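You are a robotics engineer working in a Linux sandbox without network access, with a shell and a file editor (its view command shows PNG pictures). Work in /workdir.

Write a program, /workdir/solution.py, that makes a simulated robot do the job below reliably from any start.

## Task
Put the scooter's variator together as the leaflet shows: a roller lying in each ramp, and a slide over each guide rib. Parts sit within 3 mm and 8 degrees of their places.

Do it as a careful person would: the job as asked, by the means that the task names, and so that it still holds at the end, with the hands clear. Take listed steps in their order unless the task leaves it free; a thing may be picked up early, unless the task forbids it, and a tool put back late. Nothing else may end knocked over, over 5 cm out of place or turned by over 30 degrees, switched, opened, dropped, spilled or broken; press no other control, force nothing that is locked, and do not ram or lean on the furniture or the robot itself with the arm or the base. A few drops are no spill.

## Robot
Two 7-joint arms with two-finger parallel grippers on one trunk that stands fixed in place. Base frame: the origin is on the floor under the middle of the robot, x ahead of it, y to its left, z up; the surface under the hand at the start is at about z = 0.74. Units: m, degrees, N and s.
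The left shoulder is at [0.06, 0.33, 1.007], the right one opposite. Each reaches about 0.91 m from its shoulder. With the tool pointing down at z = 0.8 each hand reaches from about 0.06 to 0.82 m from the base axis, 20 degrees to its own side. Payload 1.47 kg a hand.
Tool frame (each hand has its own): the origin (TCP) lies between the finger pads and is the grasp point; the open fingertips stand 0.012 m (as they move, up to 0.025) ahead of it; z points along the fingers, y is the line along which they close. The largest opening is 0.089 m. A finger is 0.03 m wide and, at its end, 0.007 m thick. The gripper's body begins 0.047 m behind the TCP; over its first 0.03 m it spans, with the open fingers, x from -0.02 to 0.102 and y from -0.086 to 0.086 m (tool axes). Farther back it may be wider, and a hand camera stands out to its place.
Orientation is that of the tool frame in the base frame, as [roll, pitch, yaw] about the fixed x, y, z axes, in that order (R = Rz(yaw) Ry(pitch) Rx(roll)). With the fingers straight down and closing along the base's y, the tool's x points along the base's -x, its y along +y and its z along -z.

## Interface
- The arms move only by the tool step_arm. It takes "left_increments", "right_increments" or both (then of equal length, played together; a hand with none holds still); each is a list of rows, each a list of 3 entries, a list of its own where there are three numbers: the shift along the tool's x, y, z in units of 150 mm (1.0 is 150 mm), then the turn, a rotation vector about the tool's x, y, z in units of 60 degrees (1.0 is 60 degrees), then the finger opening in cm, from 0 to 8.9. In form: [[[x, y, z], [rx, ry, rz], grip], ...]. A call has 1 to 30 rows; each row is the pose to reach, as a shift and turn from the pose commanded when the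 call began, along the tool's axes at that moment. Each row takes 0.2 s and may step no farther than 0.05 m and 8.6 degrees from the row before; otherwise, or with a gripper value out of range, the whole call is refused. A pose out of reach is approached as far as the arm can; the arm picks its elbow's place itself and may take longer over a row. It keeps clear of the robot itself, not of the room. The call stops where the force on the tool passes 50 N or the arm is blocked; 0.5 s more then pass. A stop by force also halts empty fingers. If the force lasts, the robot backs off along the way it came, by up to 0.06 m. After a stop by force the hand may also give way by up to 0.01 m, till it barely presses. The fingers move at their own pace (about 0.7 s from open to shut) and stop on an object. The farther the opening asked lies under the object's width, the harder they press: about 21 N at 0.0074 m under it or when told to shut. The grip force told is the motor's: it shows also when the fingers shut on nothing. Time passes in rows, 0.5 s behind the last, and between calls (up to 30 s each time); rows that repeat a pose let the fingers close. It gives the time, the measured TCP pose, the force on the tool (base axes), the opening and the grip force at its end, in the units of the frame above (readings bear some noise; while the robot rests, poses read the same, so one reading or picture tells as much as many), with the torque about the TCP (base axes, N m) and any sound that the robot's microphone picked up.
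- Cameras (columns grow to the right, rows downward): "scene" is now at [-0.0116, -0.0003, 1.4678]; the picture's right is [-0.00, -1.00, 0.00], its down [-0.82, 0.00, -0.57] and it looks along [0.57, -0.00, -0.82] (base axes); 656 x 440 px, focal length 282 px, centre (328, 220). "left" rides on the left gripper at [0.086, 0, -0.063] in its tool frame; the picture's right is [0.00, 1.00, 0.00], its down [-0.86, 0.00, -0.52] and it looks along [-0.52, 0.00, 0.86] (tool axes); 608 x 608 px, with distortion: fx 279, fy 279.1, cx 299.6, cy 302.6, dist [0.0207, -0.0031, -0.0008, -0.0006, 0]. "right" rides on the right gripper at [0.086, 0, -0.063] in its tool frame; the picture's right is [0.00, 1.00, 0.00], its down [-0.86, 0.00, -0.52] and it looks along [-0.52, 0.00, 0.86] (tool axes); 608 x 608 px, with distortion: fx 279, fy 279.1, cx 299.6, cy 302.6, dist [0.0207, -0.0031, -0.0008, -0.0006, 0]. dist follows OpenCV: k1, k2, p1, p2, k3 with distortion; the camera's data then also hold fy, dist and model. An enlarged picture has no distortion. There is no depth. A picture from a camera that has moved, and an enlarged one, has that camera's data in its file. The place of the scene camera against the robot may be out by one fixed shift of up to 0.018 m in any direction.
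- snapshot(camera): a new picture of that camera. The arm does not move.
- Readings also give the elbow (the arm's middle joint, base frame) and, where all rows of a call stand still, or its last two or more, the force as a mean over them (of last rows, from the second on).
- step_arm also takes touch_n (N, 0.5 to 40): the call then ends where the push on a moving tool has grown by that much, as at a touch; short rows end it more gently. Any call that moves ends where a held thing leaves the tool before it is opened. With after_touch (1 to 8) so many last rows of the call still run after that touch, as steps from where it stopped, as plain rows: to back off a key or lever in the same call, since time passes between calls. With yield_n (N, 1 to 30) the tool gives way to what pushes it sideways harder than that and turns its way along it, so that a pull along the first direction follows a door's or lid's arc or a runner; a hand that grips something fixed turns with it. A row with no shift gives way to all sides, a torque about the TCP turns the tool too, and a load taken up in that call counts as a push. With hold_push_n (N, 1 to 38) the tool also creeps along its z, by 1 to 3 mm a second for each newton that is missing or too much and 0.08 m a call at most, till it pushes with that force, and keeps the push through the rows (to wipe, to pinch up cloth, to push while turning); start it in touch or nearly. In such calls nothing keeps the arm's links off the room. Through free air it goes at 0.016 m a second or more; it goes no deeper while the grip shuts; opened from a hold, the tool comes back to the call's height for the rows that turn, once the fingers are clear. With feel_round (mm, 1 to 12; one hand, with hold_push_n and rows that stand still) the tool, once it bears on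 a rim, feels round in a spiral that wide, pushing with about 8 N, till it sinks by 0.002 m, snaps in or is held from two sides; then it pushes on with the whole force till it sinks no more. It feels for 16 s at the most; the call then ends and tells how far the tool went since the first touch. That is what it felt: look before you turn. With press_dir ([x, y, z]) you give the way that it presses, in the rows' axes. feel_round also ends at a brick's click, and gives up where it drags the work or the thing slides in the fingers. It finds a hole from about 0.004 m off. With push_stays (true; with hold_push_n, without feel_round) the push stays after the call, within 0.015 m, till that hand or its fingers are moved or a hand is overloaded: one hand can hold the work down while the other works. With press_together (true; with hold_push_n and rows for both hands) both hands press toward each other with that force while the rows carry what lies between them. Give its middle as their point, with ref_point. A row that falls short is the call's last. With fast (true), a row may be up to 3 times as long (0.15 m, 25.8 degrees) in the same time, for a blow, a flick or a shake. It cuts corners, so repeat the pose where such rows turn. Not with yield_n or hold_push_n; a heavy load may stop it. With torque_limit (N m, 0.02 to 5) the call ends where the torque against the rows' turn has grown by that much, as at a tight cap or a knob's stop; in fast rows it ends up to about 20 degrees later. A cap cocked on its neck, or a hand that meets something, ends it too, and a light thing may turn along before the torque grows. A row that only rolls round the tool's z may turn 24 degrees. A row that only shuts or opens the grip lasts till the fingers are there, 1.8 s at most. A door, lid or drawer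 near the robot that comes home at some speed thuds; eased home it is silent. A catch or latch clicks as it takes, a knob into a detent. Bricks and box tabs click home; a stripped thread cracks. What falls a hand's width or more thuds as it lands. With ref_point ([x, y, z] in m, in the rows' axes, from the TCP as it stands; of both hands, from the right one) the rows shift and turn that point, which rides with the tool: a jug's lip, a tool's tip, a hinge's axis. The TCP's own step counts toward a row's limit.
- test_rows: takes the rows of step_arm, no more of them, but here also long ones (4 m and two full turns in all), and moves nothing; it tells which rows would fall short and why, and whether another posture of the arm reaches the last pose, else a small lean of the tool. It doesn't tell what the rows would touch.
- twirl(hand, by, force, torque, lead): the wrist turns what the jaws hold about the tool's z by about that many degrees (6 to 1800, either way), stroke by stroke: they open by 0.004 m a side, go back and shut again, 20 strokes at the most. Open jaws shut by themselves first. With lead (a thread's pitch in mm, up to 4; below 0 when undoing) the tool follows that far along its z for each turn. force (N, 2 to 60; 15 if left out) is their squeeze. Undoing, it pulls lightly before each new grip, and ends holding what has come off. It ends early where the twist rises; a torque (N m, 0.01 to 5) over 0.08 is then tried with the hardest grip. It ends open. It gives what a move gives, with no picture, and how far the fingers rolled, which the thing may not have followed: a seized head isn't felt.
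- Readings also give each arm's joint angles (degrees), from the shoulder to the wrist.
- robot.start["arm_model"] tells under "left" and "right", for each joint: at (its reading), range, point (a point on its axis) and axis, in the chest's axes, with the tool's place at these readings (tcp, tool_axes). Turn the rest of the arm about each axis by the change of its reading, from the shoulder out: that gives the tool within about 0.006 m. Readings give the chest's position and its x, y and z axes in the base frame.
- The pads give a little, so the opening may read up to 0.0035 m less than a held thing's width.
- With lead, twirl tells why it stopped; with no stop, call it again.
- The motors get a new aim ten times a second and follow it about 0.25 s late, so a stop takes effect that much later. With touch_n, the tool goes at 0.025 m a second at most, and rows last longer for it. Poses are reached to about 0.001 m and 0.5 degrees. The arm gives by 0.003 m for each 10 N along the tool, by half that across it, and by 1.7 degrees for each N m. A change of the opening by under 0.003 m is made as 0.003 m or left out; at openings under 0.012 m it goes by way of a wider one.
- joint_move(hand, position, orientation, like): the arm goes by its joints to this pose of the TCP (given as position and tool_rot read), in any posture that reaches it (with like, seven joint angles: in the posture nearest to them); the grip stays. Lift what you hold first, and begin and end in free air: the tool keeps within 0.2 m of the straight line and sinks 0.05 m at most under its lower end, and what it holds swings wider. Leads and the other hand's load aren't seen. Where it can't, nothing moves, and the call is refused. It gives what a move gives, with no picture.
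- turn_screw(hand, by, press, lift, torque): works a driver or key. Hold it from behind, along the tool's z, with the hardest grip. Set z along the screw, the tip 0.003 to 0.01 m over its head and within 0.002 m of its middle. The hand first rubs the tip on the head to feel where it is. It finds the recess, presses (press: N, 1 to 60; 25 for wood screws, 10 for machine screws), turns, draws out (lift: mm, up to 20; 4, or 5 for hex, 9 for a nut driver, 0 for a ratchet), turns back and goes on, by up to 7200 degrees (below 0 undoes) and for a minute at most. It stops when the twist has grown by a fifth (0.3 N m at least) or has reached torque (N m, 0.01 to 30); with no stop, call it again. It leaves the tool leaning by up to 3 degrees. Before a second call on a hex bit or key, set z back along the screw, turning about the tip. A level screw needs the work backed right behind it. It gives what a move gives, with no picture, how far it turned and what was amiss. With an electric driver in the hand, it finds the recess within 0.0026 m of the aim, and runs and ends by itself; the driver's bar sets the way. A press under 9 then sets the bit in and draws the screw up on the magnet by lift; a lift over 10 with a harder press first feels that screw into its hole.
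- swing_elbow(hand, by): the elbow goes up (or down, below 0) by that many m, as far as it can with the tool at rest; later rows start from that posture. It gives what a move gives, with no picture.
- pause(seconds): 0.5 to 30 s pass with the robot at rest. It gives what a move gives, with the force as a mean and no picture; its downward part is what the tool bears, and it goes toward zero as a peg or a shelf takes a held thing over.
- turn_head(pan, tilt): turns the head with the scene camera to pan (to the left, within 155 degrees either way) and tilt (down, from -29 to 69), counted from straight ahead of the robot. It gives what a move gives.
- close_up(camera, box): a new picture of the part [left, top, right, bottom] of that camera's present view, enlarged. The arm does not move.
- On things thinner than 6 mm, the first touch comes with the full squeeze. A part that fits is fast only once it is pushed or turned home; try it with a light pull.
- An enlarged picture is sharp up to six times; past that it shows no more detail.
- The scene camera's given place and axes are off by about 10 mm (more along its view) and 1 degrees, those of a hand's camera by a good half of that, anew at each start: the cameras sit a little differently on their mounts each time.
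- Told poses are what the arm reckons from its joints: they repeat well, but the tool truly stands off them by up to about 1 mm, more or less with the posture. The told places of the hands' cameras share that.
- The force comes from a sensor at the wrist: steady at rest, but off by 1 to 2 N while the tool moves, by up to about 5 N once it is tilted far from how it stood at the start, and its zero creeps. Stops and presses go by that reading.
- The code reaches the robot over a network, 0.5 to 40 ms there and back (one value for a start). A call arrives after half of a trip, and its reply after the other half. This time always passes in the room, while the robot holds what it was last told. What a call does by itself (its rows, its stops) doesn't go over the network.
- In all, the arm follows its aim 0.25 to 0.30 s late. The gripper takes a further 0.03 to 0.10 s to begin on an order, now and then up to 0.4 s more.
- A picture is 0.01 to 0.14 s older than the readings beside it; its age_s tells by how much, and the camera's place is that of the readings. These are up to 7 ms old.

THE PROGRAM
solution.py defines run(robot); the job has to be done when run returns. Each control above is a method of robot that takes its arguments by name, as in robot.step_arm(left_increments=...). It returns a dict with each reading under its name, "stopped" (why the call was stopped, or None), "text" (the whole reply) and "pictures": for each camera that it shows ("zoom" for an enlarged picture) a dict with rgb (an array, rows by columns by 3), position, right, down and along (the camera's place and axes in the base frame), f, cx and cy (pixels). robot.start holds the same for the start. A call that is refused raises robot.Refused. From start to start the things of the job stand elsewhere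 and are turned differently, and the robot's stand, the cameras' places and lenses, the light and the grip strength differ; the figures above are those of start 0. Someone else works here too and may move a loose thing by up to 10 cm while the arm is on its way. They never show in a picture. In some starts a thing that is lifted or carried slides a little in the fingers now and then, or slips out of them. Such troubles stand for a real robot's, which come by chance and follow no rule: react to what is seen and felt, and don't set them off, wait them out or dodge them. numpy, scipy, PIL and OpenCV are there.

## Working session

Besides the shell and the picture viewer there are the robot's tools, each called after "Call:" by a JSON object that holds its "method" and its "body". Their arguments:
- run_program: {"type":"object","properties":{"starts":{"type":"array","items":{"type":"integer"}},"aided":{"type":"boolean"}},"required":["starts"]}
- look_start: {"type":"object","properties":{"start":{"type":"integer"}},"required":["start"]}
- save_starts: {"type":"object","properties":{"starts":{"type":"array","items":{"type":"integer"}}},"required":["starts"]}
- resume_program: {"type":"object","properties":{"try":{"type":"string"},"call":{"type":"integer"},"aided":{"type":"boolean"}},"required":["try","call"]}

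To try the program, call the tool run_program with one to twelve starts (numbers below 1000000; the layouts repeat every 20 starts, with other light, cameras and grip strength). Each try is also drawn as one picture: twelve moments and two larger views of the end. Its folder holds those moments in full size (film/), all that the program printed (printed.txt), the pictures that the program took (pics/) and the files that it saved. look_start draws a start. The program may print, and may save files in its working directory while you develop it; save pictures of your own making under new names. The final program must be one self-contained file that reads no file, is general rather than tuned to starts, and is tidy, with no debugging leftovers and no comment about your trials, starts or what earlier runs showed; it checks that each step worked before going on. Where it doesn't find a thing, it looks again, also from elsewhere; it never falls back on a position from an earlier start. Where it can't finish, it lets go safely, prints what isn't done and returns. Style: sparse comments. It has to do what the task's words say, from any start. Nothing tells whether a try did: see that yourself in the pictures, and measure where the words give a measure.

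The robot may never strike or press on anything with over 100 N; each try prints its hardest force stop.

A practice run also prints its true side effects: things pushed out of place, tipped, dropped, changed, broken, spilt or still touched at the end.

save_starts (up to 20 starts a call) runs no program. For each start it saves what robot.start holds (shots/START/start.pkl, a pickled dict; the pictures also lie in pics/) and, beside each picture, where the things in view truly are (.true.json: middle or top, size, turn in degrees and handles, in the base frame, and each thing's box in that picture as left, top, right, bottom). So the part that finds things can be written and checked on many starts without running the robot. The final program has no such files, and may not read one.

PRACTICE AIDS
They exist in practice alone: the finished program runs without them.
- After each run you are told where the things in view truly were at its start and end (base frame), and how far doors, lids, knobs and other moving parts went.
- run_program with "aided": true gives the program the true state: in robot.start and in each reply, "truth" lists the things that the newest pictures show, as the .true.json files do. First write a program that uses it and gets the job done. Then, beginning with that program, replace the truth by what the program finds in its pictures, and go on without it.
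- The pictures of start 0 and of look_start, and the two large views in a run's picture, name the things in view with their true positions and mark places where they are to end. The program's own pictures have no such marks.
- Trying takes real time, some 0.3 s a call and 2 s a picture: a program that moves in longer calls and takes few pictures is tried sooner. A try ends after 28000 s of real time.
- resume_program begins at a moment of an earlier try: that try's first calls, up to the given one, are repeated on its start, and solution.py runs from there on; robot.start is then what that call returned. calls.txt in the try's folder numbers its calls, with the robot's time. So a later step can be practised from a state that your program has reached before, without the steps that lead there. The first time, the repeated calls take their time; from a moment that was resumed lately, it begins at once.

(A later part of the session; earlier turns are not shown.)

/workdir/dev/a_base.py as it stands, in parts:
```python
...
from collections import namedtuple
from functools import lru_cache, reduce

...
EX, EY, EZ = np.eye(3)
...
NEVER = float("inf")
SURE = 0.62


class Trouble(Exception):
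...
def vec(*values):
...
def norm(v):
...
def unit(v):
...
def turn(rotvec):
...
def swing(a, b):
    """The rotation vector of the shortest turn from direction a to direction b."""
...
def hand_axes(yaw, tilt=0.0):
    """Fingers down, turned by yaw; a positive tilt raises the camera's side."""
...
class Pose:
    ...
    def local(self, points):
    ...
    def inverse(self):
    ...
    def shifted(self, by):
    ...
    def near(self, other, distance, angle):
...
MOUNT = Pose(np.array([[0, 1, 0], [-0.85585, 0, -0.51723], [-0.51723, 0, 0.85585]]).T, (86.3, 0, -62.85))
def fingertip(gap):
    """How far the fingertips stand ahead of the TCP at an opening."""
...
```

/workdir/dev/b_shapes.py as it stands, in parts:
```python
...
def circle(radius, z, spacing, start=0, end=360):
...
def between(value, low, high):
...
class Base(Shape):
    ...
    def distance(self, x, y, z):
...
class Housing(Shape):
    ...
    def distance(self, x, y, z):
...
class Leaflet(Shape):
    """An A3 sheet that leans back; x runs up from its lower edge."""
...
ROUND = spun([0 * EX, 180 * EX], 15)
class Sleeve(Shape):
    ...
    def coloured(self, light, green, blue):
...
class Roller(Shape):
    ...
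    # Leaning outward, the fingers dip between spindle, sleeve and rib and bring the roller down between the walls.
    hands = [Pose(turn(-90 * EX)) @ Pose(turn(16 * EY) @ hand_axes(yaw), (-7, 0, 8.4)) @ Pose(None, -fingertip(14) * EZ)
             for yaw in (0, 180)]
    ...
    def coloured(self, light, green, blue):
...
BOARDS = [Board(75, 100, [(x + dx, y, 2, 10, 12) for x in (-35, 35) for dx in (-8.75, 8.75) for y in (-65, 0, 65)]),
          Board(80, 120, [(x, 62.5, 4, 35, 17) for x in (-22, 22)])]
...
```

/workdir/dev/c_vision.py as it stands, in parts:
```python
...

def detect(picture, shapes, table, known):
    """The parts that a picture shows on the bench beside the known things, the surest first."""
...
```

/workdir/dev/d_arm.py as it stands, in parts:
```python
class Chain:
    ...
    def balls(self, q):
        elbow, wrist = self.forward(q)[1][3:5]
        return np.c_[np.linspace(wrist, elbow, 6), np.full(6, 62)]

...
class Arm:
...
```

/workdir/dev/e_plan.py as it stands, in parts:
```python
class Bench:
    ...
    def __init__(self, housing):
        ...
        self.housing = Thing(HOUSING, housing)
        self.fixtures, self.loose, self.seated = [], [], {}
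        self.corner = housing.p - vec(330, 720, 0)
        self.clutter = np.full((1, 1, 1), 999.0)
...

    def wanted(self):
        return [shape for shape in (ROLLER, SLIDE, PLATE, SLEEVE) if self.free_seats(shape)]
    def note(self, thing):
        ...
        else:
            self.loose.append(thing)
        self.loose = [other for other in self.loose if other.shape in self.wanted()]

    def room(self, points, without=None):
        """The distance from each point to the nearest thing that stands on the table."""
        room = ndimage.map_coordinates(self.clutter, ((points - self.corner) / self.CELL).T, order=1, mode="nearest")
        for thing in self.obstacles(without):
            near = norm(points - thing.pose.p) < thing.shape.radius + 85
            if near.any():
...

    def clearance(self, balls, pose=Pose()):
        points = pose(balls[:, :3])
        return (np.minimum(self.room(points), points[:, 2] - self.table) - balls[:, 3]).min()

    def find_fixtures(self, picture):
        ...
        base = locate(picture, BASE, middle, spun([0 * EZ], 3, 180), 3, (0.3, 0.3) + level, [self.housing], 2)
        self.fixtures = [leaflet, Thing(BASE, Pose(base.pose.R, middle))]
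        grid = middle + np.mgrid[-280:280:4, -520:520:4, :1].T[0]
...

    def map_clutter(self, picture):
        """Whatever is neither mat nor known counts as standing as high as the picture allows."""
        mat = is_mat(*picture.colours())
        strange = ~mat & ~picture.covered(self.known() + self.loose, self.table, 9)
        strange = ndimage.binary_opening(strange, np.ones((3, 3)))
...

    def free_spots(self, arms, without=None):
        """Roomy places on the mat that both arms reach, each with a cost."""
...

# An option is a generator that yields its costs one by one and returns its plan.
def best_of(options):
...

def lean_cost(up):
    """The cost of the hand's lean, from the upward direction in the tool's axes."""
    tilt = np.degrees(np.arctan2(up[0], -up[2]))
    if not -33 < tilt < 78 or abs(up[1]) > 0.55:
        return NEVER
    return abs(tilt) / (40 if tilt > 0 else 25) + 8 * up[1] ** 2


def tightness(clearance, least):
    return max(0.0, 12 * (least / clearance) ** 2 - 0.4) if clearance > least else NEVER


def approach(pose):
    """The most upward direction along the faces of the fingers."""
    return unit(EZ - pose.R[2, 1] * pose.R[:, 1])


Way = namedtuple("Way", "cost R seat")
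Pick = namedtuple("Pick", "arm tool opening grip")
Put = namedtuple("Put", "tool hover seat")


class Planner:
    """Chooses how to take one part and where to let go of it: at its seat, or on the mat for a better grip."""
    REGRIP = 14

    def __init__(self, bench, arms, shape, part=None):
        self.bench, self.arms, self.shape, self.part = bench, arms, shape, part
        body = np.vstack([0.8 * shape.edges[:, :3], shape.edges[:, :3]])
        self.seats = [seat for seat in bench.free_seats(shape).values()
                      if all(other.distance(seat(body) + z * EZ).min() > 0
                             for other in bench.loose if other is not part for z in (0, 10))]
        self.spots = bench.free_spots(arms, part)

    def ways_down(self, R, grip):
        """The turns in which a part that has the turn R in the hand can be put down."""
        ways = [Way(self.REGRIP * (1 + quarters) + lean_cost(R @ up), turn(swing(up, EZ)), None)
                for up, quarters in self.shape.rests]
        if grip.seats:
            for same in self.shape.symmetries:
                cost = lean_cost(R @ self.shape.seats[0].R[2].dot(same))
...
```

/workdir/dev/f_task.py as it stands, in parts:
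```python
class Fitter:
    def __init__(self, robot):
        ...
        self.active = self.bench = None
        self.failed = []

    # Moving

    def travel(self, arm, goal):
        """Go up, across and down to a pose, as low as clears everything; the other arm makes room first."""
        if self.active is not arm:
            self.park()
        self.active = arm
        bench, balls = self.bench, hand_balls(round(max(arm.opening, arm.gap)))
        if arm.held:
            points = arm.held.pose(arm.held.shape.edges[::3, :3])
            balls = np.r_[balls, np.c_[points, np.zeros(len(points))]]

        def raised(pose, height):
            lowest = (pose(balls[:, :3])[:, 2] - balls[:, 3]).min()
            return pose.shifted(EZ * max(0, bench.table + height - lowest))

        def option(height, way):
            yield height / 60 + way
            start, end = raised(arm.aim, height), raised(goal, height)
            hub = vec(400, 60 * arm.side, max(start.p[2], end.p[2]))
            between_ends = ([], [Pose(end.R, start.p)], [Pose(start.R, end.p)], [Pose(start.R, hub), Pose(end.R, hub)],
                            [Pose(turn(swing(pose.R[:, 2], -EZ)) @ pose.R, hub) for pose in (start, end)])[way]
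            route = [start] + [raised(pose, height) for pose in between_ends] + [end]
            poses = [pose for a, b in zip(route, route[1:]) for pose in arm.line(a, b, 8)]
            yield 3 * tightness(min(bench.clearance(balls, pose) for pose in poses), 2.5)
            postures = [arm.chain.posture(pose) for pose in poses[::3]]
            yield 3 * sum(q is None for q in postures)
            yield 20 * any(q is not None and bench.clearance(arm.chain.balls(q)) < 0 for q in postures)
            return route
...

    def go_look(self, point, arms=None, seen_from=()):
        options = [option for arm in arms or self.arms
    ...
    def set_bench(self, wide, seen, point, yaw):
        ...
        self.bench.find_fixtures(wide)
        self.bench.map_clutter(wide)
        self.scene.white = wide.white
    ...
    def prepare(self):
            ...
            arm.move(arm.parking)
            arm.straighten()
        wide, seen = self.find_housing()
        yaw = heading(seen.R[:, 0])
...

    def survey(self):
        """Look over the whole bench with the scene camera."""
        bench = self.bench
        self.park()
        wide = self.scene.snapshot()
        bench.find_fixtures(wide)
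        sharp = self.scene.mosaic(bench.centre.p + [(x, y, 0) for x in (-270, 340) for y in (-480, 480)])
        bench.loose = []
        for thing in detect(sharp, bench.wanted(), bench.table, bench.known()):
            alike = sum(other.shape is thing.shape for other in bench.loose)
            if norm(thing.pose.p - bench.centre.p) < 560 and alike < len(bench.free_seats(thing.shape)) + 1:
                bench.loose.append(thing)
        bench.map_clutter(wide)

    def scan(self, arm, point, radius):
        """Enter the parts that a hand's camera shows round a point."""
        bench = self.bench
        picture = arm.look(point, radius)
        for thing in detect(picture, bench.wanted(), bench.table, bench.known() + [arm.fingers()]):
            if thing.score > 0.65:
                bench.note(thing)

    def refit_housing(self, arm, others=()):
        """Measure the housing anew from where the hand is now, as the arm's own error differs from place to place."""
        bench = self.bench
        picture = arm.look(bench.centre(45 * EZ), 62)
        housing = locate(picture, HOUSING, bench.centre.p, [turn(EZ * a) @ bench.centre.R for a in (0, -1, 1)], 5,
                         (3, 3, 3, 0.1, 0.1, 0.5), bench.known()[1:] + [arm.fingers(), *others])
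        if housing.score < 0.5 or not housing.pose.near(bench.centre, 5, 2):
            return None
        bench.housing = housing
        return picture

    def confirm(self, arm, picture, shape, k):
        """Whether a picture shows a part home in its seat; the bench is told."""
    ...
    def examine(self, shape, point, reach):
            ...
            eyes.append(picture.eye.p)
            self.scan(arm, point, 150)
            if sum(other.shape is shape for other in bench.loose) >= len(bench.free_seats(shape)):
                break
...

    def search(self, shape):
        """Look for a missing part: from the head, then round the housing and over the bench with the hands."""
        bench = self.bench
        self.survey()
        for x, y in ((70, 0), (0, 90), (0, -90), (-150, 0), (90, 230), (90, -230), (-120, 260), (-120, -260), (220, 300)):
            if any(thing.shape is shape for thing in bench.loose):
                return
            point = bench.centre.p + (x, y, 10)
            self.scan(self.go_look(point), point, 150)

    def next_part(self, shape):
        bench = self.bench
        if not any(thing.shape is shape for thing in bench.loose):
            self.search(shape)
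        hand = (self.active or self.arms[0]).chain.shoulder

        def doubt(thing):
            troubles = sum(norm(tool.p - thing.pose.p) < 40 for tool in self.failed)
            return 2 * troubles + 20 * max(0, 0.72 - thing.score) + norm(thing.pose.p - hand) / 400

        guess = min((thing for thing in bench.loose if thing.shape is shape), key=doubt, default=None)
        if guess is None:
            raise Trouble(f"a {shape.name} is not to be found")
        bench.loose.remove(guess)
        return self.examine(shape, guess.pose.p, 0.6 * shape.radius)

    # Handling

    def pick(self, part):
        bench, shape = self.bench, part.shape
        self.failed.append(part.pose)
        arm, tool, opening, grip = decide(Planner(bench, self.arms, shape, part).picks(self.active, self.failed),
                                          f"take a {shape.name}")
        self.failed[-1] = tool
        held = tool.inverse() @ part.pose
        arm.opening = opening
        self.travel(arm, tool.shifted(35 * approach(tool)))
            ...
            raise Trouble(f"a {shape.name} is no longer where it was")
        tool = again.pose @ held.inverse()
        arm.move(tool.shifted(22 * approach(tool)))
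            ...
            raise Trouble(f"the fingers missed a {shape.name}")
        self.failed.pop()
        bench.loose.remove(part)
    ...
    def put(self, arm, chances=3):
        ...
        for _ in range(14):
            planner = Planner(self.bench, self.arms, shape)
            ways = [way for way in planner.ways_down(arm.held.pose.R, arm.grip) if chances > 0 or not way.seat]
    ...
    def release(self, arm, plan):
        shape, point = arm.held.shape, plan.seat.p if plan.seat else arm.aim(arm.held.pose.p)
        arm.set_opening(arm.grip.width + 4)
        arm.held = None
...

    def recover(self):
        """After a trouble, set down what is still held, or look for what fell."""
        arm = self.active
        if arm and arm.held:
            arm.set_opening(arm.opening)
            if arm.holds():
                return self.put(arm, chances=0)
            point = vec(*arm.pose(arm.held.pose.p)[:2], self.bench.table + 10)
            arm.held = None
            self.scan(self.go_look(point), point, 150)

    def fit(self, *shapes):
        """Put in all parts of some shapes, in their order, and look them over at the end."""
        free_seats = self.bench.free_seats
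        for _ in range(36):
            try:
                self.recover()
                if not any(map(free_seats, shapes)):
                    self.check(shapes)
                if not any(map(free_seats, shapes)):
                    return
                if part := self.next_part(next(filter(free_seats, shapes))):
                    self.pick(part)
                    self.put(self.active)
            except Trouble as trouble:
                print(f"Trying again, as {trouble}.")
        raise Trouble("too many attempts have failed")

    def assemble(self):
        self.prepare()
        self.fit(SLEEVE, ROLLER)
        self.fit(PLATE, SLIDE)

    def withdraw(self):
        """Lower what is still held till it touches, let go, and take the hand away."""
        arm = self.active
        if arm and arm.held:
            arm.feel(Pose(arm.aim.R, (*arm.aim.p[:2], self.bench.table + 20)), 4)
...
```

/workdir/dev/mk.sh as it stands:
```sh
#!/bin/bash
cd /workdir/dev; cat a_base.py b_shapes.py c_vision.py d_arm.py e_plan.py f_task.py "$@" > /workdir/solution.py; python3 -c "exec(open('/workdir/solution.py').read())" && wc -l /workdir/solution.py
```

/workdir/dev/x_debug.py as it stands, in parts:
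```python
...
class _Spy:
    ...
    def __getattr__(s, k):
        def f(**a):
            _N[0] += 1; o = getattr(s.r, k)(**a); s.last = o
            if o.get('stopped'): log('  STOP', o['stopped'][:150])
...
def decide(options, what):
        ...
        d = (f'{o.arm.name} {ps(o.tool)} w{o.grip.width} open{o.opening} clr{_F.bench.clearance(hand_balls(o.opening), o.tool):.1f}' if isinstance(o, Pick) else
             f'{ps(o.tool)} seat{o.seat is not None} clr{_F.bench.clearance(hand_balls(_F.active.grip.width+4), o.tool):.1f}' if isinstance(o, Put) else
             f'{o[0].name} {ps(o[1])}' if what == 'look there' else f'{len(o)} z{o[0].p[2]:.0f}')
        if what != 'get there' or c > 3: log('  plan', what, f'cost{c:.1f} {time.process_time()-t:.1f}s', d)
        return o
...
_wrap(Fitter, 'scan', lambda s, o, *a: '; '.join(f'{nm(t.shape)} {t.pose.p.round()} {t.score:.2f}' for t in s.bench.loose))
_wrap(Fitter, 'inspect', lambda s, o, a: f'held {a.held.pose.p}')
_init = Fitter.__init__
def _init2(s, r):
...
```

```bash
cd /workdir/dev; python3 - <<'E'
from sub import sub
sub('b_shapes.py','turn(16 * EY) @ hand_axes(yaw), (-7, 0, 8.4)','turn(15 * EY) @ hand_axes(yaw), (-7, 0, 9)')
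sub('d_arm.py','''        elbow, wrist = self.forward(q)[1][3:5]
        return np.c_[np.linspace(wrist, elbow, 6), np.full(6, 62)]''','''        _, points, axes = self.forward(q)
        forearm = np.linspace(points[4], points[3], 6)
        return np.c_[np.r_[forearm + 35 * axes[5], forearm - 35 * axes[5]], np.full(12, 62)]''')

s=open('e_plan.py').read()
i=s.index('def lean_cost(up):')
s=s[:i]+'''def lean_cost(up):
    """The cost of the hand's lean, from the upward direction in the tool's axes."""
    x, y, z = up.T
    tilt = np.degrees(np.arctan2(x, -z))
    cost = np.interp(tilt, (-33, 0, 45, 64), (1.4, 0, 1.2, 3.5)) + 8 * y ** 2
    return np.where((between(tilt, -33, 64) < 0) & (abs(y) < 0.55), cost, NEVER)


def tightness(clearance, least):
    return max(0.0, 12 * (least / clearance) ** 2 - 0.4) if clearance > least else NEVER


def approach(pose):
    """The most upward direction along the faces of the fingers."""
    return unit(EZ - pose.R[2, 1] * pose.R[:, 1])


Way = namedtuple("Way", "cost R seat")
Pick = namedtuple("Pick", "arm tool held opening grip")
Put = namedtuple("Put", "tool hover seat")
Route = namedtuple("Route", "poses posture")


class Planner:
    """Chooses how to take one part and where to let go of it: at its seat, or on the mat for a better grip."""
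    REGRIP = 14

    def __init__(self, bench, shape, part=None):
        self.bench, self.shape, self.part = bench, shape, part
        body = np.vstack([0.8 * shape.edges[:, :3], shape.edges[:, :3]])
        self.seats = [seat for seat in bench.free_seats(shape).values()
                      if all(other.distance(seat(body) + z * EZ).min() > 0
                             for other in bench.loose if other is not part for z in (0, 10))]
        self.to_seats = [Way(0, seat.R @ same, seat) for seat in self.seats for same in shape.symmetries]
        self.to_mat = [Way(self.REGRIP * (1 + quarters), turn(swing(up, EZ)), None) for up, quarters in shape.rests]
        self.spots = lru_cache(lambda arm: bench.free_spots(arm, part))

    def ways_down(self, R, grip):
        """The turns in which a part that has the turn R in the hand can be put down; on the mat it may still lean."""
        leans = [(abs(angle) / 6, turn(grip.axis * angle)) for angle in (0, -15, 15)]
        ways = [Way(way.cost + cost, way.R @ lean, None) for way in self.to_mat for cost, lean in leans]
        ways += self.to_seats * (grip.seats and self.shape is not ROLLER)
        costs = lean_cost(np.array([way.R[2] for way in ways]) @ R.T)
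        ways = [Way(way.cost + cost, way.R, way.seat) for way, cost in zip(ways, costs) if cost < NEVER]
        return ways + [Way(0, None, seat) for seat in self.seats] * (grip.seats and self.shape is ROLLER)

    def reach(self, arm, tool, start):
        q = arm.chain.posture(tool)
        yield NEVER if q is None else abs(q[6] - start[6]) / 300 + max(0, 25 - arm.chain.spare(q)) / 8
        yield NEVER if arm.chain.posture(tool.shifted(80 * EZ)) is None or not self.bench.admits(arm, q) else 0
        return q

    def puts(self, arm, grip, held, ways, origin, start):
        shape, bench = self.shape, self.bench
        balls = np.r_[hand_balls(grip.width), hand_balls(grip.width + SLACK)]

        def at(cost, tool, rise, seat):
            way_there = norm((tool.p - origin)[:2])
            yield cost + (max(0, way_there + 25 - norm((bench.centre.p - origin)[:2])) / 100 if seat else way_there / 400)
            yield bench.blame(tool.shifted(rise * EZ))
            clearance = bench.clearance(balls, tool)
            yield tightness(clearance, 0.3 if seat else 0.8)
            yield from self.reach(arm, tool, start)
            return Put(tool, tool.shifted(rise * EZ), seat)

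        def in_ramp(seat, hand):
            out, up, _ = hand(held.p)
            lift = max(0, 0.7 * max(out, 0) - up)
            yield (out - 1.5) ** 2 / 3 + 0.4 * max(0, up - 4.5) ** 2 if -1.6 < out < 6 else NEVER
            return (yield from at(0, (seat @ hand).shifted(lift * EZ), 23, seat))

        def by(way):
            yield way.cost
            if way.R is None:
                return (yield from best_of(in_ramp(way.seat, hand) for hand in shape.hands))
            tool = Pose(way.R) @ held.inverse()
            tips = tool(balls[balls[:, 3] == 0, :3])[:, 2].min()
            if way.seat:
                height = bench.housing.pose.local(way.seat.p)[2]
                drop = max(0, shape.lowest_tip - height - tips)
                cost = drop / 4 if drop < (22 if shape is SLEEVE else 1) else NEVER
                rise = max(8, shape.hover - height - drop)
                return (yield from at(cost, tool.shifted(way.seat.p + drop * EZ), rise, way.seat))
            height = -(shape.edges[:, :3] @ way.R[2]).min()
            drop = max(0, 2.5 - height - tips)
            yield drop * (1 + drop / 4)
            return (yield from best_of(at(cost, Pose(R, (*spot[:2], bench.table + height + drop)) @ tool, 25, None)
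                                       for cost, spot in self.spots(arm) for R in ROUND[:24]))

        return map(by, ways)

    def picks(self, arms, active):
        part, shape, bench = self.part, self.shape, self.bench

        def with_offset(arm, grip, pose, R, aside, bite, ways, q):
            patch, tip = grip.patch @ R, fingertip(grip.width)
            origin = vec(patch[:, 0].mean() + aside, 0, patch[:, 2].min() + bite + 1 - tip)
            x, _, z = (patch - origin).T
            depth = np.minimum(14 - abs(x), tip - 1 - z).max()
            yield (aside / 10) ** 2 + 0.25 * (shape.bite - depth) ** 2 if depth > 2.7 else NEVER
            held = Pose(R, R @ origin).inverse()
            tool = pose @ held.inverse()
            yield bench.blame(tool)
            shut = bench.clearance(hand_balls(grip.width), tool, part)
            yield tightness(shut, 0.8)
            clearance, opening = max((min(5, shut, bench.clearance(hand_balls(opening), tool)), opening)
                                     for opening in grip.width + vec(5, 8, 12))
            yield tightness(clearance, 0.8) - tightness(shut, 0.8)
            yield from best_of(self.puts(arm, grip, held, ways, tool.p, q))
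            return Pick(arm, tool, held, opening, grip)

        def with_turn(arm, grip, pose, R):
            yield lean_cost(pose.R[2] @ R) + (arm is not active)
            ways = self.ways_down(R.T, grip)
            least = min((way.cost for way in ways), default=NEVER)
            yield least - self.REGRIP * (not grip.seats)
            q = yield from self.reach(arm, pose @ Pose(R, -25 * R[:, 2]), arm.joints)
            ways = [Way(way.cost - least, way.R, way.seat) for way in ways]
            return (yield from best_of(with_offset(arm, grip, pose, R, aside, shape.bite + more, ways, q)
                                       for aside in range(-12, 13, 3) for more in (3, 0, -1.2, -2.4, -3.6)))

        def with_grip(grip, squared):
            """A part that leans may be taken as it lies, or be squared by the closing fingers."""
            axis = part.pose.R @ grip.axis
            lean = swing(axis, axis * (1, 1, 0)) * squared
            yield self.REGRIP * (not grip.seats) + norm(lean) / 10 if not squared or 4 < norm(lean) < 42 else NEVER
            pose, R = Pose(turn(lean) @ part.pose.R, part.pose.p), turn(swing(EY, grip.axis))
            return (yield from best_of(with_turn(arm, grip, pose, R @ turn(EY * a)) for arm in arms for a in range(0, 360, 15)))

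        return [with_grip(grip, squared) for grip in shape.grips for squared in {False, shape in (ROLLER, SLIDE)}]


def viewpoints(bench, arm, point, extra, seen_from=()):
    """Options for poses from which an arm's camera looks at a point."""
    def option(yaw, tilt, distance):
        R = hand_axes(yaw, tilt)
        tool = Pose(R, point - R @ MOUNT(distance * EZ))
        eye = tool(MOUNT.p)
        yield extra + abs(tilt - 5) / 30 + (distance - 210) / 60 + 3 * sum(norm(eye - other) < 130 for other in seen_from)
        q = arm.chain.posture(tool)
        yield NEVER if q is None else abs(q[6] - arm.joints[6]) / 200 + max(0, 30 - arm.chain.spare(q)) / 10
        around = point + circle(12, 5, 8)[:, :3]
        yield 6 * np.any([thing.hides(around, eye) for thing in bench.known()], axis=0).mean() + bench.blame(tool)
        yield 0 if bench.clearance(hand_balls(89), tool) > 22 and bench.admits(arm, q) else NEVER
        return arm, tool

    return [option(yaw, tilt, distance)
            for yaw in range(0, 360, 20) for tilt in (-20, 0, 15, 30, 50) for distance in (210, 250, 300)]


def routes(bench, arm, goal, lowest_jump):
    """Options for going up, across and down to a pose: along straight lines, or across by the joints."""
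    chain, balls = arm.chain, hand_balls(round(max(arm.opening, arm.gap)))
    if arm.held:
        points = arm.held.pose(arm.held.shape.edges[::3, :3])
        balls = np.r_[balls, np.c_[points, np.zeros(len(points))]]

    def raised(pose, height):
        lowest = (pose(balls[:, :3])[:, 2] - balls[:, 3]).min()
        return pose.shifted(EZ * max(0, bench.table + height - lowest))

    def steps(poses, stride):
        return [pose for a, b in zip(poses, poses[1:]) for pose in arm.line(a, b, stride)]

    def strain(postures):
        if chain.spare(postures) < min(3, chain.spare(arm.joints) - 1):
            return NEVER
        last = postures[-1]
        return (abs(last[2]) / 25 + max(0, 15 - chain.spare(last)) / 3
                + 30 * (not all(bench.admits(arm, q) for q in postures[::-2])))

    def straight(height, way):
        yield height / 60 + way
        start, end = raised(arm.aim, height), raised(goal, height)
        via = ([], [Pose(end.R, start.p)], [Pose(start.R, end.p)])[way]
        poses = [start] + [raised(pose, height) for pose in via] + [end]
        yield 3 * tightness(min(bench.clearance(balls, pose) for pose in steps(poses, 8)), 2.5)
        yield strain(chain.follow(arm.joints, steps([arm.aim] + poses + [goal], 20)))
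        return Route(poses, None)

    def by_joints(height, inward):
        yield height / 100 + inward / 50 + (5 if arm.held else 1)
        start, end = (raised(pose, height) for pose in (arm.aim, goal))
        first, last = (pose.shifted(inward * unit((chain.shoulder - pose.p) * (1, 1, 0))) for pose in (start, end))
        q = chain.posture(last)
        yield NEVER if q is None else 0
        up = chain.follow(arm.joints, steps([arm.aim, start, first], 20))
        across = np.linspace(up[-1], q, int(abs(q - up[-1]).max() / 4) + 15)
        yield strain(np.r_[up, across, chain.follow(q, steps([last, end, goal], 20))])
        poses = [chain.forward(q)[0] for q in across]
        yield NEVER if min(pose.p[2] for pose in poses) < min(first.p[2], last.p[2]) - 40 else 0
        yield tightness(min(bench.clearance(balls, pose) for pose in poses), 8)
        return Route([start, first, last, end], q)

    return ([straight(height, way) for height in (40, 62, 85, 130, 200) for way in range(3)]
            + [by_joints(height, inward) for height in (100, 150, 220, 300) if height >= lowest_jump for inward in (0, 80)])
'''
open('e_plan.py','w').write(s)
sub('a_base.py','SURE = 0.62\n','SURE = 0.62\nSLACK = 2.4\n')
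sub('e_plan.py','''    def clearance(self, balls, pose=Pose()):
        points = pose(balls[:, :3])
        return (np.minimum(self.room(points), points[:, 2] - self.table) - balls[:, 3]).min()
''','''    def clearance(self, balls, pose=Pose(), without=None):
        points = pose(balls[:, :3])
        return (np.minimum(self.room(points, without), points[:, 2] - self.table) - balls[:, 3]).min()

    def admits(self, arm, q):
        balls = arm.chain.balls(q)
        return self.clearance(balls) > 0 and balls[0, 0] > 130

    def blame(self, pose):
        return 5 * sum(pose.near(other, 7, 20) for other in self.failed)
''')
sub('e_plan.py','''        self.fixtures, self.loose, self.seated = [], [], {}
''','''        self.fixtures, self.loose, self.seated, self.failed = [], [], {}, []
        self.overview, self.explained = None, []
''')
sub('e_plan.py','''    def wanted(self):''','''    def lacking(self, shape):
        return sum(thing.shape is shape and thing.score > SURE for thing in self.loose) < len(self.free_seats(shape))

    def wanted(self):''')
sub('e_plan.py','''            self.loose.append(thing)
        self.loose = [other for other in self.loose if other.shape in self.wanted()]
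''','''            self.loose.append(thing)
            if self.to_clutter(body).min() < 8:
                self.map_clutter(self.overview, self.explained + [thing])
        self.loose = [other for other in self.loose if other.shape in self.wanted()]

    def to_clutter(self, points):
        return ndimage.map_coordinates(self.clutter, ((points - self.corner) / self.CELL).T, order=1, mode="nearest")
''')
sub('e_plan.py','''        room = ndimage.map_coordinates(self.clutter, ((points - self.corner) / self.CELL).T, order=1, mode="nearest")
''','''        room = self.to_clutter(points)
''')
sub('e_plan.py','''    def map_clutter(self, picture):
        """Whatever is neither mat nor known counts as standing as high as the picture allows."""
''','''    def map_clutter(self, picture, explained):
        """Whatever is neither mat nor explained counts as standing as high as the picture allows."""
        self.overview, self.explained = picture, explained
''')
sub('e_plan.py','picture.covered(self.known() + self.loose, self.table, 9)','picture.covered(explained, self.table, 9)')
sub('e_plan.py','self.fixtures = [leaflet, ','self.fixtures = [Thing(Leaflet(4), leaflet.pose), ')
s=open('e_plan.py').read()
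i=s.index('    def free_spots('); j=s.index('# An option is')
s=s[:i]+'''    def free_spots(self, arm, without=None):
        """Roomy places on the mat within an arm's reach, each with a cost."""
        spots = self.spots[between(norm((self.spots - arm.chain.shoulder)[:, :2]), 320, 650) < 0]
        costs = (2500 / np.clip(self.room(spots + 5 * EZ, without), 1, 70) ** 2).tolist()
        chosen = []
        for cost, spot in sorted(zip(costs, spots), key=lambda pair: pair[0]):
            if cost < 6 and len(chosen) < 10 and all(norm(spot - other) > 65 for _, other in chosen):
                chosen.append((cost - min(costs), spot))
        return chosen


'''+s[j:]
open('e_plan.py','w').write(s)

s=open('f_task.py').read()
i=s.index('    def travel('); j=s.index('    def go_look(')
s=s[:i]+'''    def travel(self, arm, goal):
        """Bring a hand to a pose; the other arm makes room first."""
        if self.active is not arm:
            self.park()
        self.active = arm
        self.bench.failed.append(goal)
        poses = []
        if not Pose(goal.R, (*goal.p[:2], arm.aim.p[2])).near(arm.aim, 4, 5):
            for lowest_jump in (0, 200, NEVER):
                poses, posture = decide(routes(self.bench, arm, goal, lowest_jump), "get there")
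                if posture is None:
                    break
                arm.move(*poses[:2])
                if arm.jump(poses[2], posture):
                    poses = poses[3:]
                    break
        arm.move(*poses, goal)
        self.bench.failed.pop()

    def park(self):
        if self.active:
            self.active.opening = 89
            self.travel(self.active, self.active.parking)
            self.active = None

'''+s[j:]
i=s.index('    def survey('); j=s.index('    def refit_housing(')
s=s[:i]+'''    def survey(self):
        """Look over the whole bench with the scene camera."""
        bench = self.bench
        self.park()
        wide = self.scene.snapshot()
        bench.find_fixtures(wide)
        sharp = self.scene.mosaic(bench.centre.p + [(x, y, 0) for x in (-270, 340) for y in (-480, 480)])
        bench.loose = []
        for thing in on_bench(sharp, bench.wanted(), bench.table, bench.known()):
            alike = sum(other.shape is thing.shape for other in bench.loose)
            if norm(thing.pose.p - bench.centre.p) < 560 and alike < len(bench.free_seats(thing.shape)) + 1:
                bench.loose.append(thing)
        bench.map_clutter(wide, bench.known() + bench.loose)

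    def scan(self, arm, point):
        """Enter the parts that a hand's camera shows on the bench round a point."""
        bench = self.bench
        for thing in on_bench(arm.look(point, 150), bench.wanted(), bench.table, bench.known() + [arm.fingers()])[::-1]:
            if thing.score > 0.65:
                bench.note(thing)

    def scan_housing(self, shape, seen_from):
        """Enter a part that has fallen into the housing."""
        bench = self.bench
        arm = self.go_look(bench.centre(45 * EZ), seen_from=seen_from)
        if picture := self.refit_housing(arm):
            seen_from.append(picture.eye.p)
            for k in bench.free_seats(shape):
                self.confirm(arm, picture, shape, k)
            for thing in in_housing(picture, shape, bench.known()):
                if thing.score > SURE:
                    bench.note(thing)

'''+s[j:]
i=s.index('    def search('); j=s.index('    # Handling')
s=s[:i]+'''    def search(self, shape):
        """Account for the parts of a shape: from the head, then in the housing and over the bench with the hands."""
        bench, eyes = self.bench, []
        self.survey()
        for _ in range(2):
            if bench.lacking(shape):
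                self.scan_housing(shape, eyes)
        for x, y in ((70, 0), (0, 90), (0, -90), (-150, 0), (90, 230), (90, -230), (-120, 260), (-120, -260), (190, 330),
                     (190, -330)):
            if bench.lacking(shape):
                point = bench.centre.p + (x, y, 10)
                with suppress(Trouble):
                    self.scan(self.go_look(point), point)

    def next_part(self, shape):
        bench = self.bench
        hand = (self.active or self.arms[0]).chain.shoulder

        def doubt(thing):
            troubles = sum(norm(tool.p - thing.pose.p) < 40 for tool in bench.failed)
            in_the_way = norm((thing.pose.p - bench.centre.p)[:2]) < 50
            return 2 * troubles + 20 * max(0, 0.72 - thing.score) + norm(thing.pose.p - hand) / 400 - 3 * in_the_way

        guess = min((thing for thing in bench.loose if thing.shape is shape), key=doubt, default=None)
        if guess is None:
            raise Trouble(f"a {shape.name} is not to be found")
        bench.loose.remove(guess)
        return self.examine(shape, guess.pose.p, 0.6 * shape.radius)

'''+s[j:]
i=s.index('    def recover('); j=s.index('    def assemble(')
s=s[:i]+'''    def recover(self):
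        """After a trouble, finish with what is still held, or let the empty fingers go free."""
        arm = self.active
        if arm and arm.held:
            arm.set_opening(arm.opening)
            if arm.holds():
                return self.put(arm, chances=1)
            arm.held = None
            arm.move(arm.aim.shifted(40 * EZ), stride=10)

    def fit(self, *shapes):
        """Put in all parts of some shapes, in their order, and look them over at the end."""
        free_seats = self.bench.free_seats
        troubles, troubled = 0, False
        for _ in range(40):
            try:
                self.recover()
                shape = next(filter(free_seats, shapes), None)
                if not shape:
                    self.check(shapes)
                    if not any(map(free_seats, shapes)):
                        return
                    continue
                if troubled or self.bench.lacking(shape):
                    self.search(shape)
                troubled = False
                if free_seats(shape) and (part := self.next_part(shape)):
                    self.pick(part)
                    self.put(self.active)
            except Trouble as trouble:
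                troubles, troubled = troubles + 1, True
                if troubles > 10:
                    raise
                print(f"Trying again, as {trouble}.")
        raise Trouble("too many attempts have failed")

'''+s[j:]
open('f_task.py','w').write(s)
sub('a_base.py','from functools','from contextlib import suppress\nfrom functools')
sub('f_task.py','''        self.failed = []
''','')
sub('f_task.py','''            arm.straighten()
''','')
sub('f_task.py','self.bench.map_clutter(wide)','self.bench.map_clutter(wide, self.bench.known())')
sub('f_task.py','''            self.scan(arm, point, 150)
            if sum(other.shape is shape for other in bench.loose) >= len(bench.free_seats(shape)):''','''            self.scan(arm, point)
            if not bench.lacking(shape):''')
sub('f_task.py','''        self.failed.append(part.pose)
        arm, tool, opening, grip = decide(Planner(bench, self.arms, shape, part).picks(self.active, self.failed),
                                          f"take a {shape.name}")
        self.failed[-1] = tool
        held = tool.inverse() @ part.pose
''','''        bench.failed.append(part.pose)
        arm, tool, held, opening, grip = decide(Planner(bench, shape, part).picks(self.arms, self.active), f"take a {shape.name}")
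        bench.failed[-1] = tool
''')
sub('f_task.py','tool = again.pose @ held.inverse()','tool = again.pose @ part.pose.inverse() @ tool')
sub('f_task.py','self.failed.pop()','bench.failed.pop()')
sub('f_task.py','Planner(self.bench, self.arms, shape)','Planner(self.bench, shape)')
sub('f_task.py','arm.set_opening(arm.grip.width + 4)','arm.set_opening(arm.grip.width + SLACK)')

s=open('c_vision.py').read()
i=s.index('def detect(')
s=s[:i]+'''def detect(picture, shape, mask, level, others, ground=None):
    """The parts of one shape that account for the blobs of a mask; they lie near a level and amid the ground."""
    blobs = cv2.morphologyEx(mask.astype(np.uint8), cv2.MORPH_OPEN, np.ones((2, 2)))
    _, labels, stats, centres = cv2.connectedComponentsWithStats(blobs)
    found = []
    for label in range(1, len(stats)):
        middle = picture.at_height(centres[label], level)
        size = shape.radius * picture.scale(middle)
        if size < 4 or stats[label, 2:4].max() > 6 * size or stats[label, 4] < 0.12 * size ** 2:
            continue
        if ground is not None and picture.marks(ground, middle + circle(1.6 * shape.radius, 0, 4)[:, :3]).mean() < 0.35:
            continue
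        blob = np.argwhere(labels == label)[:, ::-1]
        while len(blob) >= 0.12 * size ** 2:
            thing = locate(picture, shape, picture.at_height(blob.mean(0), level), shape.turns, shape.radius,
                           (10, 10, 5, 8, 8, 15), others + found, 5)
            own = thing.hides(picture.at_height(blob, level - 34), picture.eye.p, 3)
            thing.score *= picture.colour_agreement(thing, others)
            if thing.score < 0.5 or own.mean() < 0.3 or not picture.shows(thing.pose(shape.edges[:, :3])).all():
                break
            found.append(thing)
            blob = blob[~own]
    return found


def on_bench(picture, shapes, table, known):
    """The parts that a picture shows beside the known things, the surest first."""
    colours = picture.colours()
    ground = is_mat(*colours) | is_wood(*colours) | is_red(*colours) | PLATE.coloured(*colours)
    free = ~picture.covered(known, table + 14, 2.5)
    found = []
    for shape in shapes:
        found += detect(picture, shape, shape.coloured(*colours) & free, table + 14, known + found, ground)
    found.sort(key=lambda thing: -thing.score)
    return [grounded(thing.levelled(), picture.eye.p, table, known) for thing in found]


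def in_housing(picture, shape, known):
    """The parts that lie astray in or on the housing, which is the first of the known things."""
    housing = known[0].pose
    if shape in (SLEEVE, PLATE):
        fits = [locate(picture, shape, housing(point), shape.turns, 25, (10, 10, 10, 15, 15, 15), known, 4)
                for point in circle(28, 56, 30)[:, :3]]
        return [max(fits, key=lambda thing: thing.score).levelled()]
    level = housing.p[2] + (44 if shape is ROLLER else 58)
    rows, columns = picture.rgb.shape[:2]
    out = norm(picture.at_height(np.mgrid[:columns, :rows].T, level - 6)[..., :2] - housing.p[:2])
    free = ~picture.covered(known[shape is ROLLER:], level - 6, 1.5) & (out < (60 if shape is ROLLER else 45))
    return [thing.levelled() for thing in detect(picture, shape, shape.coloured(*picture.colours()) & free, level, known)]
'''
open('c_vision.py','w').write(s)
sub('x_debug.py','''f'{len(o)} z{o[0].p[2]:.0f}')''','''f'{len(o[0])} z{o[0][0].p[2]:.0f} {o[1] if o[1] is None else o[1].round()}')''')
sub('x_debug.py','grip.width+4','grip.width+SLACK')
sub('x_debug.py','or c > 3:','or c > 5:')
sub('x_debug.py','''_N[0] += 1; o = getattr(s.r, k)(**a); s.last = o''','''try: o = getattr(s.r, k)(**a)
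            except s.Refused as e: log('  REFUSED', k, e); raise
            _N[0] += 1; s.last = o''')
sub('x_debug.py','''_wrap(Fitter, 'inspect', lambda s, o, a: f'held {a.held.pose.p}')''','''_wrap(Fitter, 'inspect', lambda s, o, a: f'held {a.held.pose.p}')
_wrap(Fitter, 'scan_housing', lambda s, o, *a: f'seated {len(s.bench.seated)}')''')
E
./mk.sh x_debug.py
cat > u4.py <<'E'
from u2 import *
a=mk(3)[1]
print((a.chain.balls(vec(-6,93,64,115,-34,-18,-65))[:,2]-62-740))
E
python3 u4.py; cat ../shots/2/pics/000_scene.true.json | head -c 700
```

```text
1707 /workdir/solution.py
[ 50.9  80.2 109.4 138.7 168.  197.3 -10.3  19.   48.2  77.5 106.8 136.1]
{"time_s": 0.0, "things": [{"name": "green roller", "centre": [0.584, 0.294, 0.758], "size": [0.018, 0.014, 0.018], "yaw": -60.0, "tilt": 79, "foot_top_z": [0.748, 0.768], "box": [257, 190, 264, 198]}, {"name": "green roller", "centre": [0.602, 0.31, 0.759], "size": [0.018, 0.014, 0.018], "yaw": -153.0, "tilt": 25, "foot_top_z": [0.746, 0.772], "box": [253, 185, 260, 192]}, {"name": "green roller", "centre": [0.637, 0.398, 0.749], "size": [0.018, 0.014, 0.018], "yaw": 173.0, "tilt": 0, "foot_top_z": [0.74, 0.758], "box": [228, 176, 235, 183]}, {"name": "green roller", "centre": [0.475, 0.103, 0.749], "size": [0.018, 0.014, 0.018], "yaw": 66.0, "tilt": 0, "foot_top_z": [0.74, 0.758], "box": [
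```

```bash
cd /workdir/dev; python3 - <<'E'
from sub import sub
sub('x_debug.py','''_init = Fitter.__init__''','''def _dump(s, o):
    b = s.bench; f = lambda t: (nm(t.shape) + (str(BOARDS.index(t.shape)) if t.shape in BOARDS else ''), t.pose.R, t.pose.p, t.score)
    if not os.path.exists('bench.pkl'): pickle.dump(dict(h=f(b.housing), fx=[f(t) for t in b.fixtures], loose=[f(t) for t in b.loose], clutter=b.clutter.astype('f2'), spots=b.spots), open('bench.pkl', 'wb'))
_wrap(Fitter, 'survey', _dump)
_init = Fitter.__init__''')
E
./mk.sh x_debug.py
```

```text
1711 /workdir/solution.py
```

Call:
{"method": "run_program", "body": {"starts": [2,9]}}

```text
start 2: the program ran to its end; ended at 556 s after 300 calls; force stops 0; side effects: none; picture: runs/012_start2/film.png
truly, at the start (base frame, m): green roller middle [0.584, 0.294, 0.758], turned -60.0 degrees; green roller middle [0.602, 0.31, 0.759], turned -153.0 degrees; green roller middle [0.637, 0.398, 0.749], turned 173.0 degrees; green roller middle [0.475, 0.103, 0.749], turned 66.0 degrees; green roller middle [0.483, 0.398, 0.749], turned 60.0 degrees; green roller middle [0.628, 0.216, 0.758], turned -59.0 degrees; steel sleeve middle [0.386, -0.089, 0.759], turned -9.0 degrees; ramp plate middle [0.641, -0.023, 0.757], turned -153.0 degrees; white slide middle [0.467, 0.158, 0.748], turned 165.0 degrees; white slide middle [0.516, -0.175, 0.757], turned 130.0 degrees; white slide middle [0.713, -0.175, 0.748], turned -113.0 degrees; roller board middle [0.537, 0.278, 0.746], turned -93.0 degrees; slide board middle [0.559, -0.171, 0.748], turned -80.0 degrees
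truly, at the end (base frame, m): green roller middle [0.574, 0.087, 0.779], turned -61.0 degrees; green roller middle [0.574, 0.043, 0.779], turned -120.0 degrees; green roller middle [0.6, 0.043, 0.779], turned 118.0 degrees; green roller middle [0.562, 0.066, 0.779], turned 0.0 degrees; green roller middle [0.6, 0.087, 0.779], turned 59.0 degrees; green roller middle [0.613, 0.066, 0.779], turned 0.0 degrees; steel sleeve middle [0.587, 0.065, 0.769], turned -4.0 degrees; ramp plate middle [0.587, 0.066, 0.795], turned -90.0 degrees; white slide middle [0.552, 0.086, 0.794], turned 150.0 degrees; white slide middle [0.587, 0.025, 0.794], turned -90.0 degrees; white slide middle [0.622, 0.085, 0.794], turned 30.0 degrees; perished brown damper middle [0.467, 0.605, 0.753], turned -20.0 degrees; yellow lead middle [0.469, -0.458, 0.742]; orange lead middle [0.469, -0.342, 0.742]; white plug middle [0.579, -0.55, 0.746], turned -90.0 degrees; dust cover middle [0.587, 0.805, 0.867], turned -90.0 degrees
calls 300 cpu 88 seated 11 {}

start 9: the program ran to its end; ended at 548 s after 287 calls; force stops 0; side effects: none; picture: runs/012_start9/film.png
truly, at the start (base frame, m): green roller middle [0.496, 0.272, 0.758], turned 61.0 degrees; green roller middle [0.656, 0.316, 0.749], turned -113.0 degrees; green roller middle [0.438, 0.407, 0.758], turned 142.0 degrees; green roller middle [0.722, 0.424, 0.749], turned -164.0 degrees; green roller middle [0.484, 0.309, 0.758], turned -132.0 degrees; green roller middle [0.532, 0.231, 0.749], turned 152.0 degrees; steel sleeve middle [0.347, 0.108, 0.759], turned 144.0 degrees; ramp plate middle [0.59, -0.049, 0.76], turned 170.0 degrees; white slide middle [0.317, 0.159, 0.748], turned -158.0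 degrees; white slide middle [0.435, 0.178, 0.748], turned 22.0 degrees; white slide middle [0.633, 0.151, 0.746], turned 0.0 degrees; perished brown damper middle [0.417, 0.655, 0.753], turned -20.0 degrees; slide board middle [0.529, -0.127, 0.748], turned -71.0 degrees; roller board middle [0.465, 0.339, 0.746], turned -87.0 degrees; yellow scrap tray middle [0.577, 0.605, 0.757], turned -90.0 degrees; dust cover middle [0.537, 0.855, 0.867], turned -90.0 degrees
truly, at the end (base frame, m): green roller middle [0.55, 0.138, 0.779], turned 61.0 degrees; green roller middle [0.55, 0.093, 0.779], turned 120.0 degrees; green roller middle [0.524, 0.137, 0.779], turned 118.0 degrees; green roller middle [0.524, 0.093, 0.779], turned 60.0 degrees; green roller middle [0.511, 0.115, 0.779], turned -178.0 degrees; green roller middle [0.562, 0.116, 0.779], turned -180.0 degrees; steel sleeve middle [0.537, 0.115, 0.769], turned 152.0 degrees; ramp plate middle [0.537, 0.115, 0.795], turned 150.0 degrees; white slide middle [0.502, 0.135, 0.794], turned 150.0 degrees; white slide middle [0.571, 0.135, 0.794], turned 30.0 degrees; white slide middle [0.537, 0.075, 0.794], turned -90.0 degrees; perished brown damper middle [0.417, 0.655, 0.753], turned -20.0 degrees; yellow lead middle [0.419, -0.408, 0.742]; white plug middle [0.529, -0.5, 0.746], turned -90.0 degrees; yellow plug middle [0.529, -0.432, 0.746], turned -90.0 degrees; roller board middle [0.465, 0.339, 0.746], turned -87.0 degrees
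calls 287 cpu 85 seated 11 {}
```

```bash
cd /workdir; cat > odd.py <<'E'
import sys,re,glob
# print unusual log lines
for d in sorted(sum((glob.glob(f'/workdir/runs/{a}*') for a in sys.argv[1:]),[])):
    print('==',d.split('/')[-1]); n=0; last=''
    for l in open(d+'/log.txt'):
        l=re.sub(' +',' ',l.rstrip()); show=False
        if 'plan take' in l or 'plan put' in l: last=' '.join(l.split()[3:6])
        if re.search('TROUBLE|REFUSED|SOUND|LOOSE|NO PLAN|Traceback|scan_h',l): show=True
        if 'STOP' in l and 'as much as was asked' not in l: show=True
        m=re.search(r'(feel|set_opening).*F\[(.*?)\]',l)
        if m and (sum(float(v)**2 for v in m[2].split(','))>16 or 'feel' in l and 'left0.0' not in l): show=True; l=l.split(' q[')[0]+' '+last
        m=re.search(r'plan (take.*|get there) cost([\d.]+)',l)
        if m and float(m[2])>13: show=True
        m=re.search(r'(inspect|pick|refit_h|confirm|examine).* s(0\.\d\d) (c\d\.\d)? ?d \[(.*?)\]( \[(.*?)\])?',l)
        if m and (float(m[2])<.66 or (m[3] and float(m[3][1:])<.7 and m[1] in 'confirm examine') or sum(float(v)**2 for v in m[4].split())>(25 if m[1]=='examine' else 7) or m[6] and m[1]!='confirm' and sum(float(v)**2 for v in m[6].split())>12): show=True
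        if show:
            n+=1
            if n<=25: print(l[:150])
E
python3 odd.py 012; grep -B1 -A2 -h "put a roller" runs/012_start9/log.txt | grep -E "feel" | cut -c1-110
```

```text
== 012_start2
[92 c51] plan take a roller cost16.5 2.3s left [580.5 292.3 777.2] yaw30 tilt0 roll0 w18 open30.0 clr4.4
[103 c51] feel left1.3 err[ 1.2 -0.5 0.3] F[0.1, -0.1, 0.6] put a roller
[244 c76] plan take a slide cost36.1 0.9s right [ 698.3 -167.2 769.8] yaw-203 tilt45 roll-0 w12.5 open24.5 clr4.0
[251 c77] inspect s0.58 c0.0 d [ 0.2 0.4 -2.5] [-1.1 -2.7 -0. ]
[255 c78] feel left0.9 err[-0.8 0.5 -0.1] F[1.1, 0.3, 1.4] put a slide
[262 c80] plan take a slide cost20.3 0.8s right [390.2 -30.4 771.4] yaw-60 tilt-30 roll0 w12.5 open24.5 clr4.3
== 012_start9
[226 c73] plan take a slide cost30.4 0.9s left [632.7 157.2 766.9] yaw-270 tilt-0 roll0 w17 open22.0 clr2.5
[244 c76] plan take a slide cost21.9 1.2s right [365.7 51.4 768.5] yaw-30 tilt45 roll0 w17.7 open29.7 clr3.0
[258 c77] feel left0.2 err[0.1 0.2 0. ] F[-0.2, 0.5, -0.1] put a slide
[66 c47] feel left0.0 err[ 0.6  0.3 -0.1] F[-0.3, 0.1, 0.0] q[ 15.  15.   6. 131.  20.  24. -57.]
[84 c50] feel left0.0 err[0.1 0.3 0.3] F[-0.1, -0.8, -0.1] q[  22.   14.    4.  133.  -21.   21. -135.]
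[102 c52] feel left0.0 err[0.7 0.5 0.1] F[0.0, 0.0, 0.0] q[  11.   25.    6.  111.   16.   49. -114.]
[120 c55] feel left0.0 err[0.3 1.  0.3] F[0.1, 0.0, 0.3] q[28. 36. -8. 92. 11. 67. 15.]
[138 c58] feel left0.0 err[ 0.2  0.4 -0.9] F[0.3, -0.2, 0.2] q[ 32.  34.  -4.  94.  -6.  64. -28.]
[158 c60] feel left0.0 err[0.2 0.7 0.7] F[1.3, -0.6, 0.5] q[ 11.  24.  22. 115. -33.  48. -65.]
```

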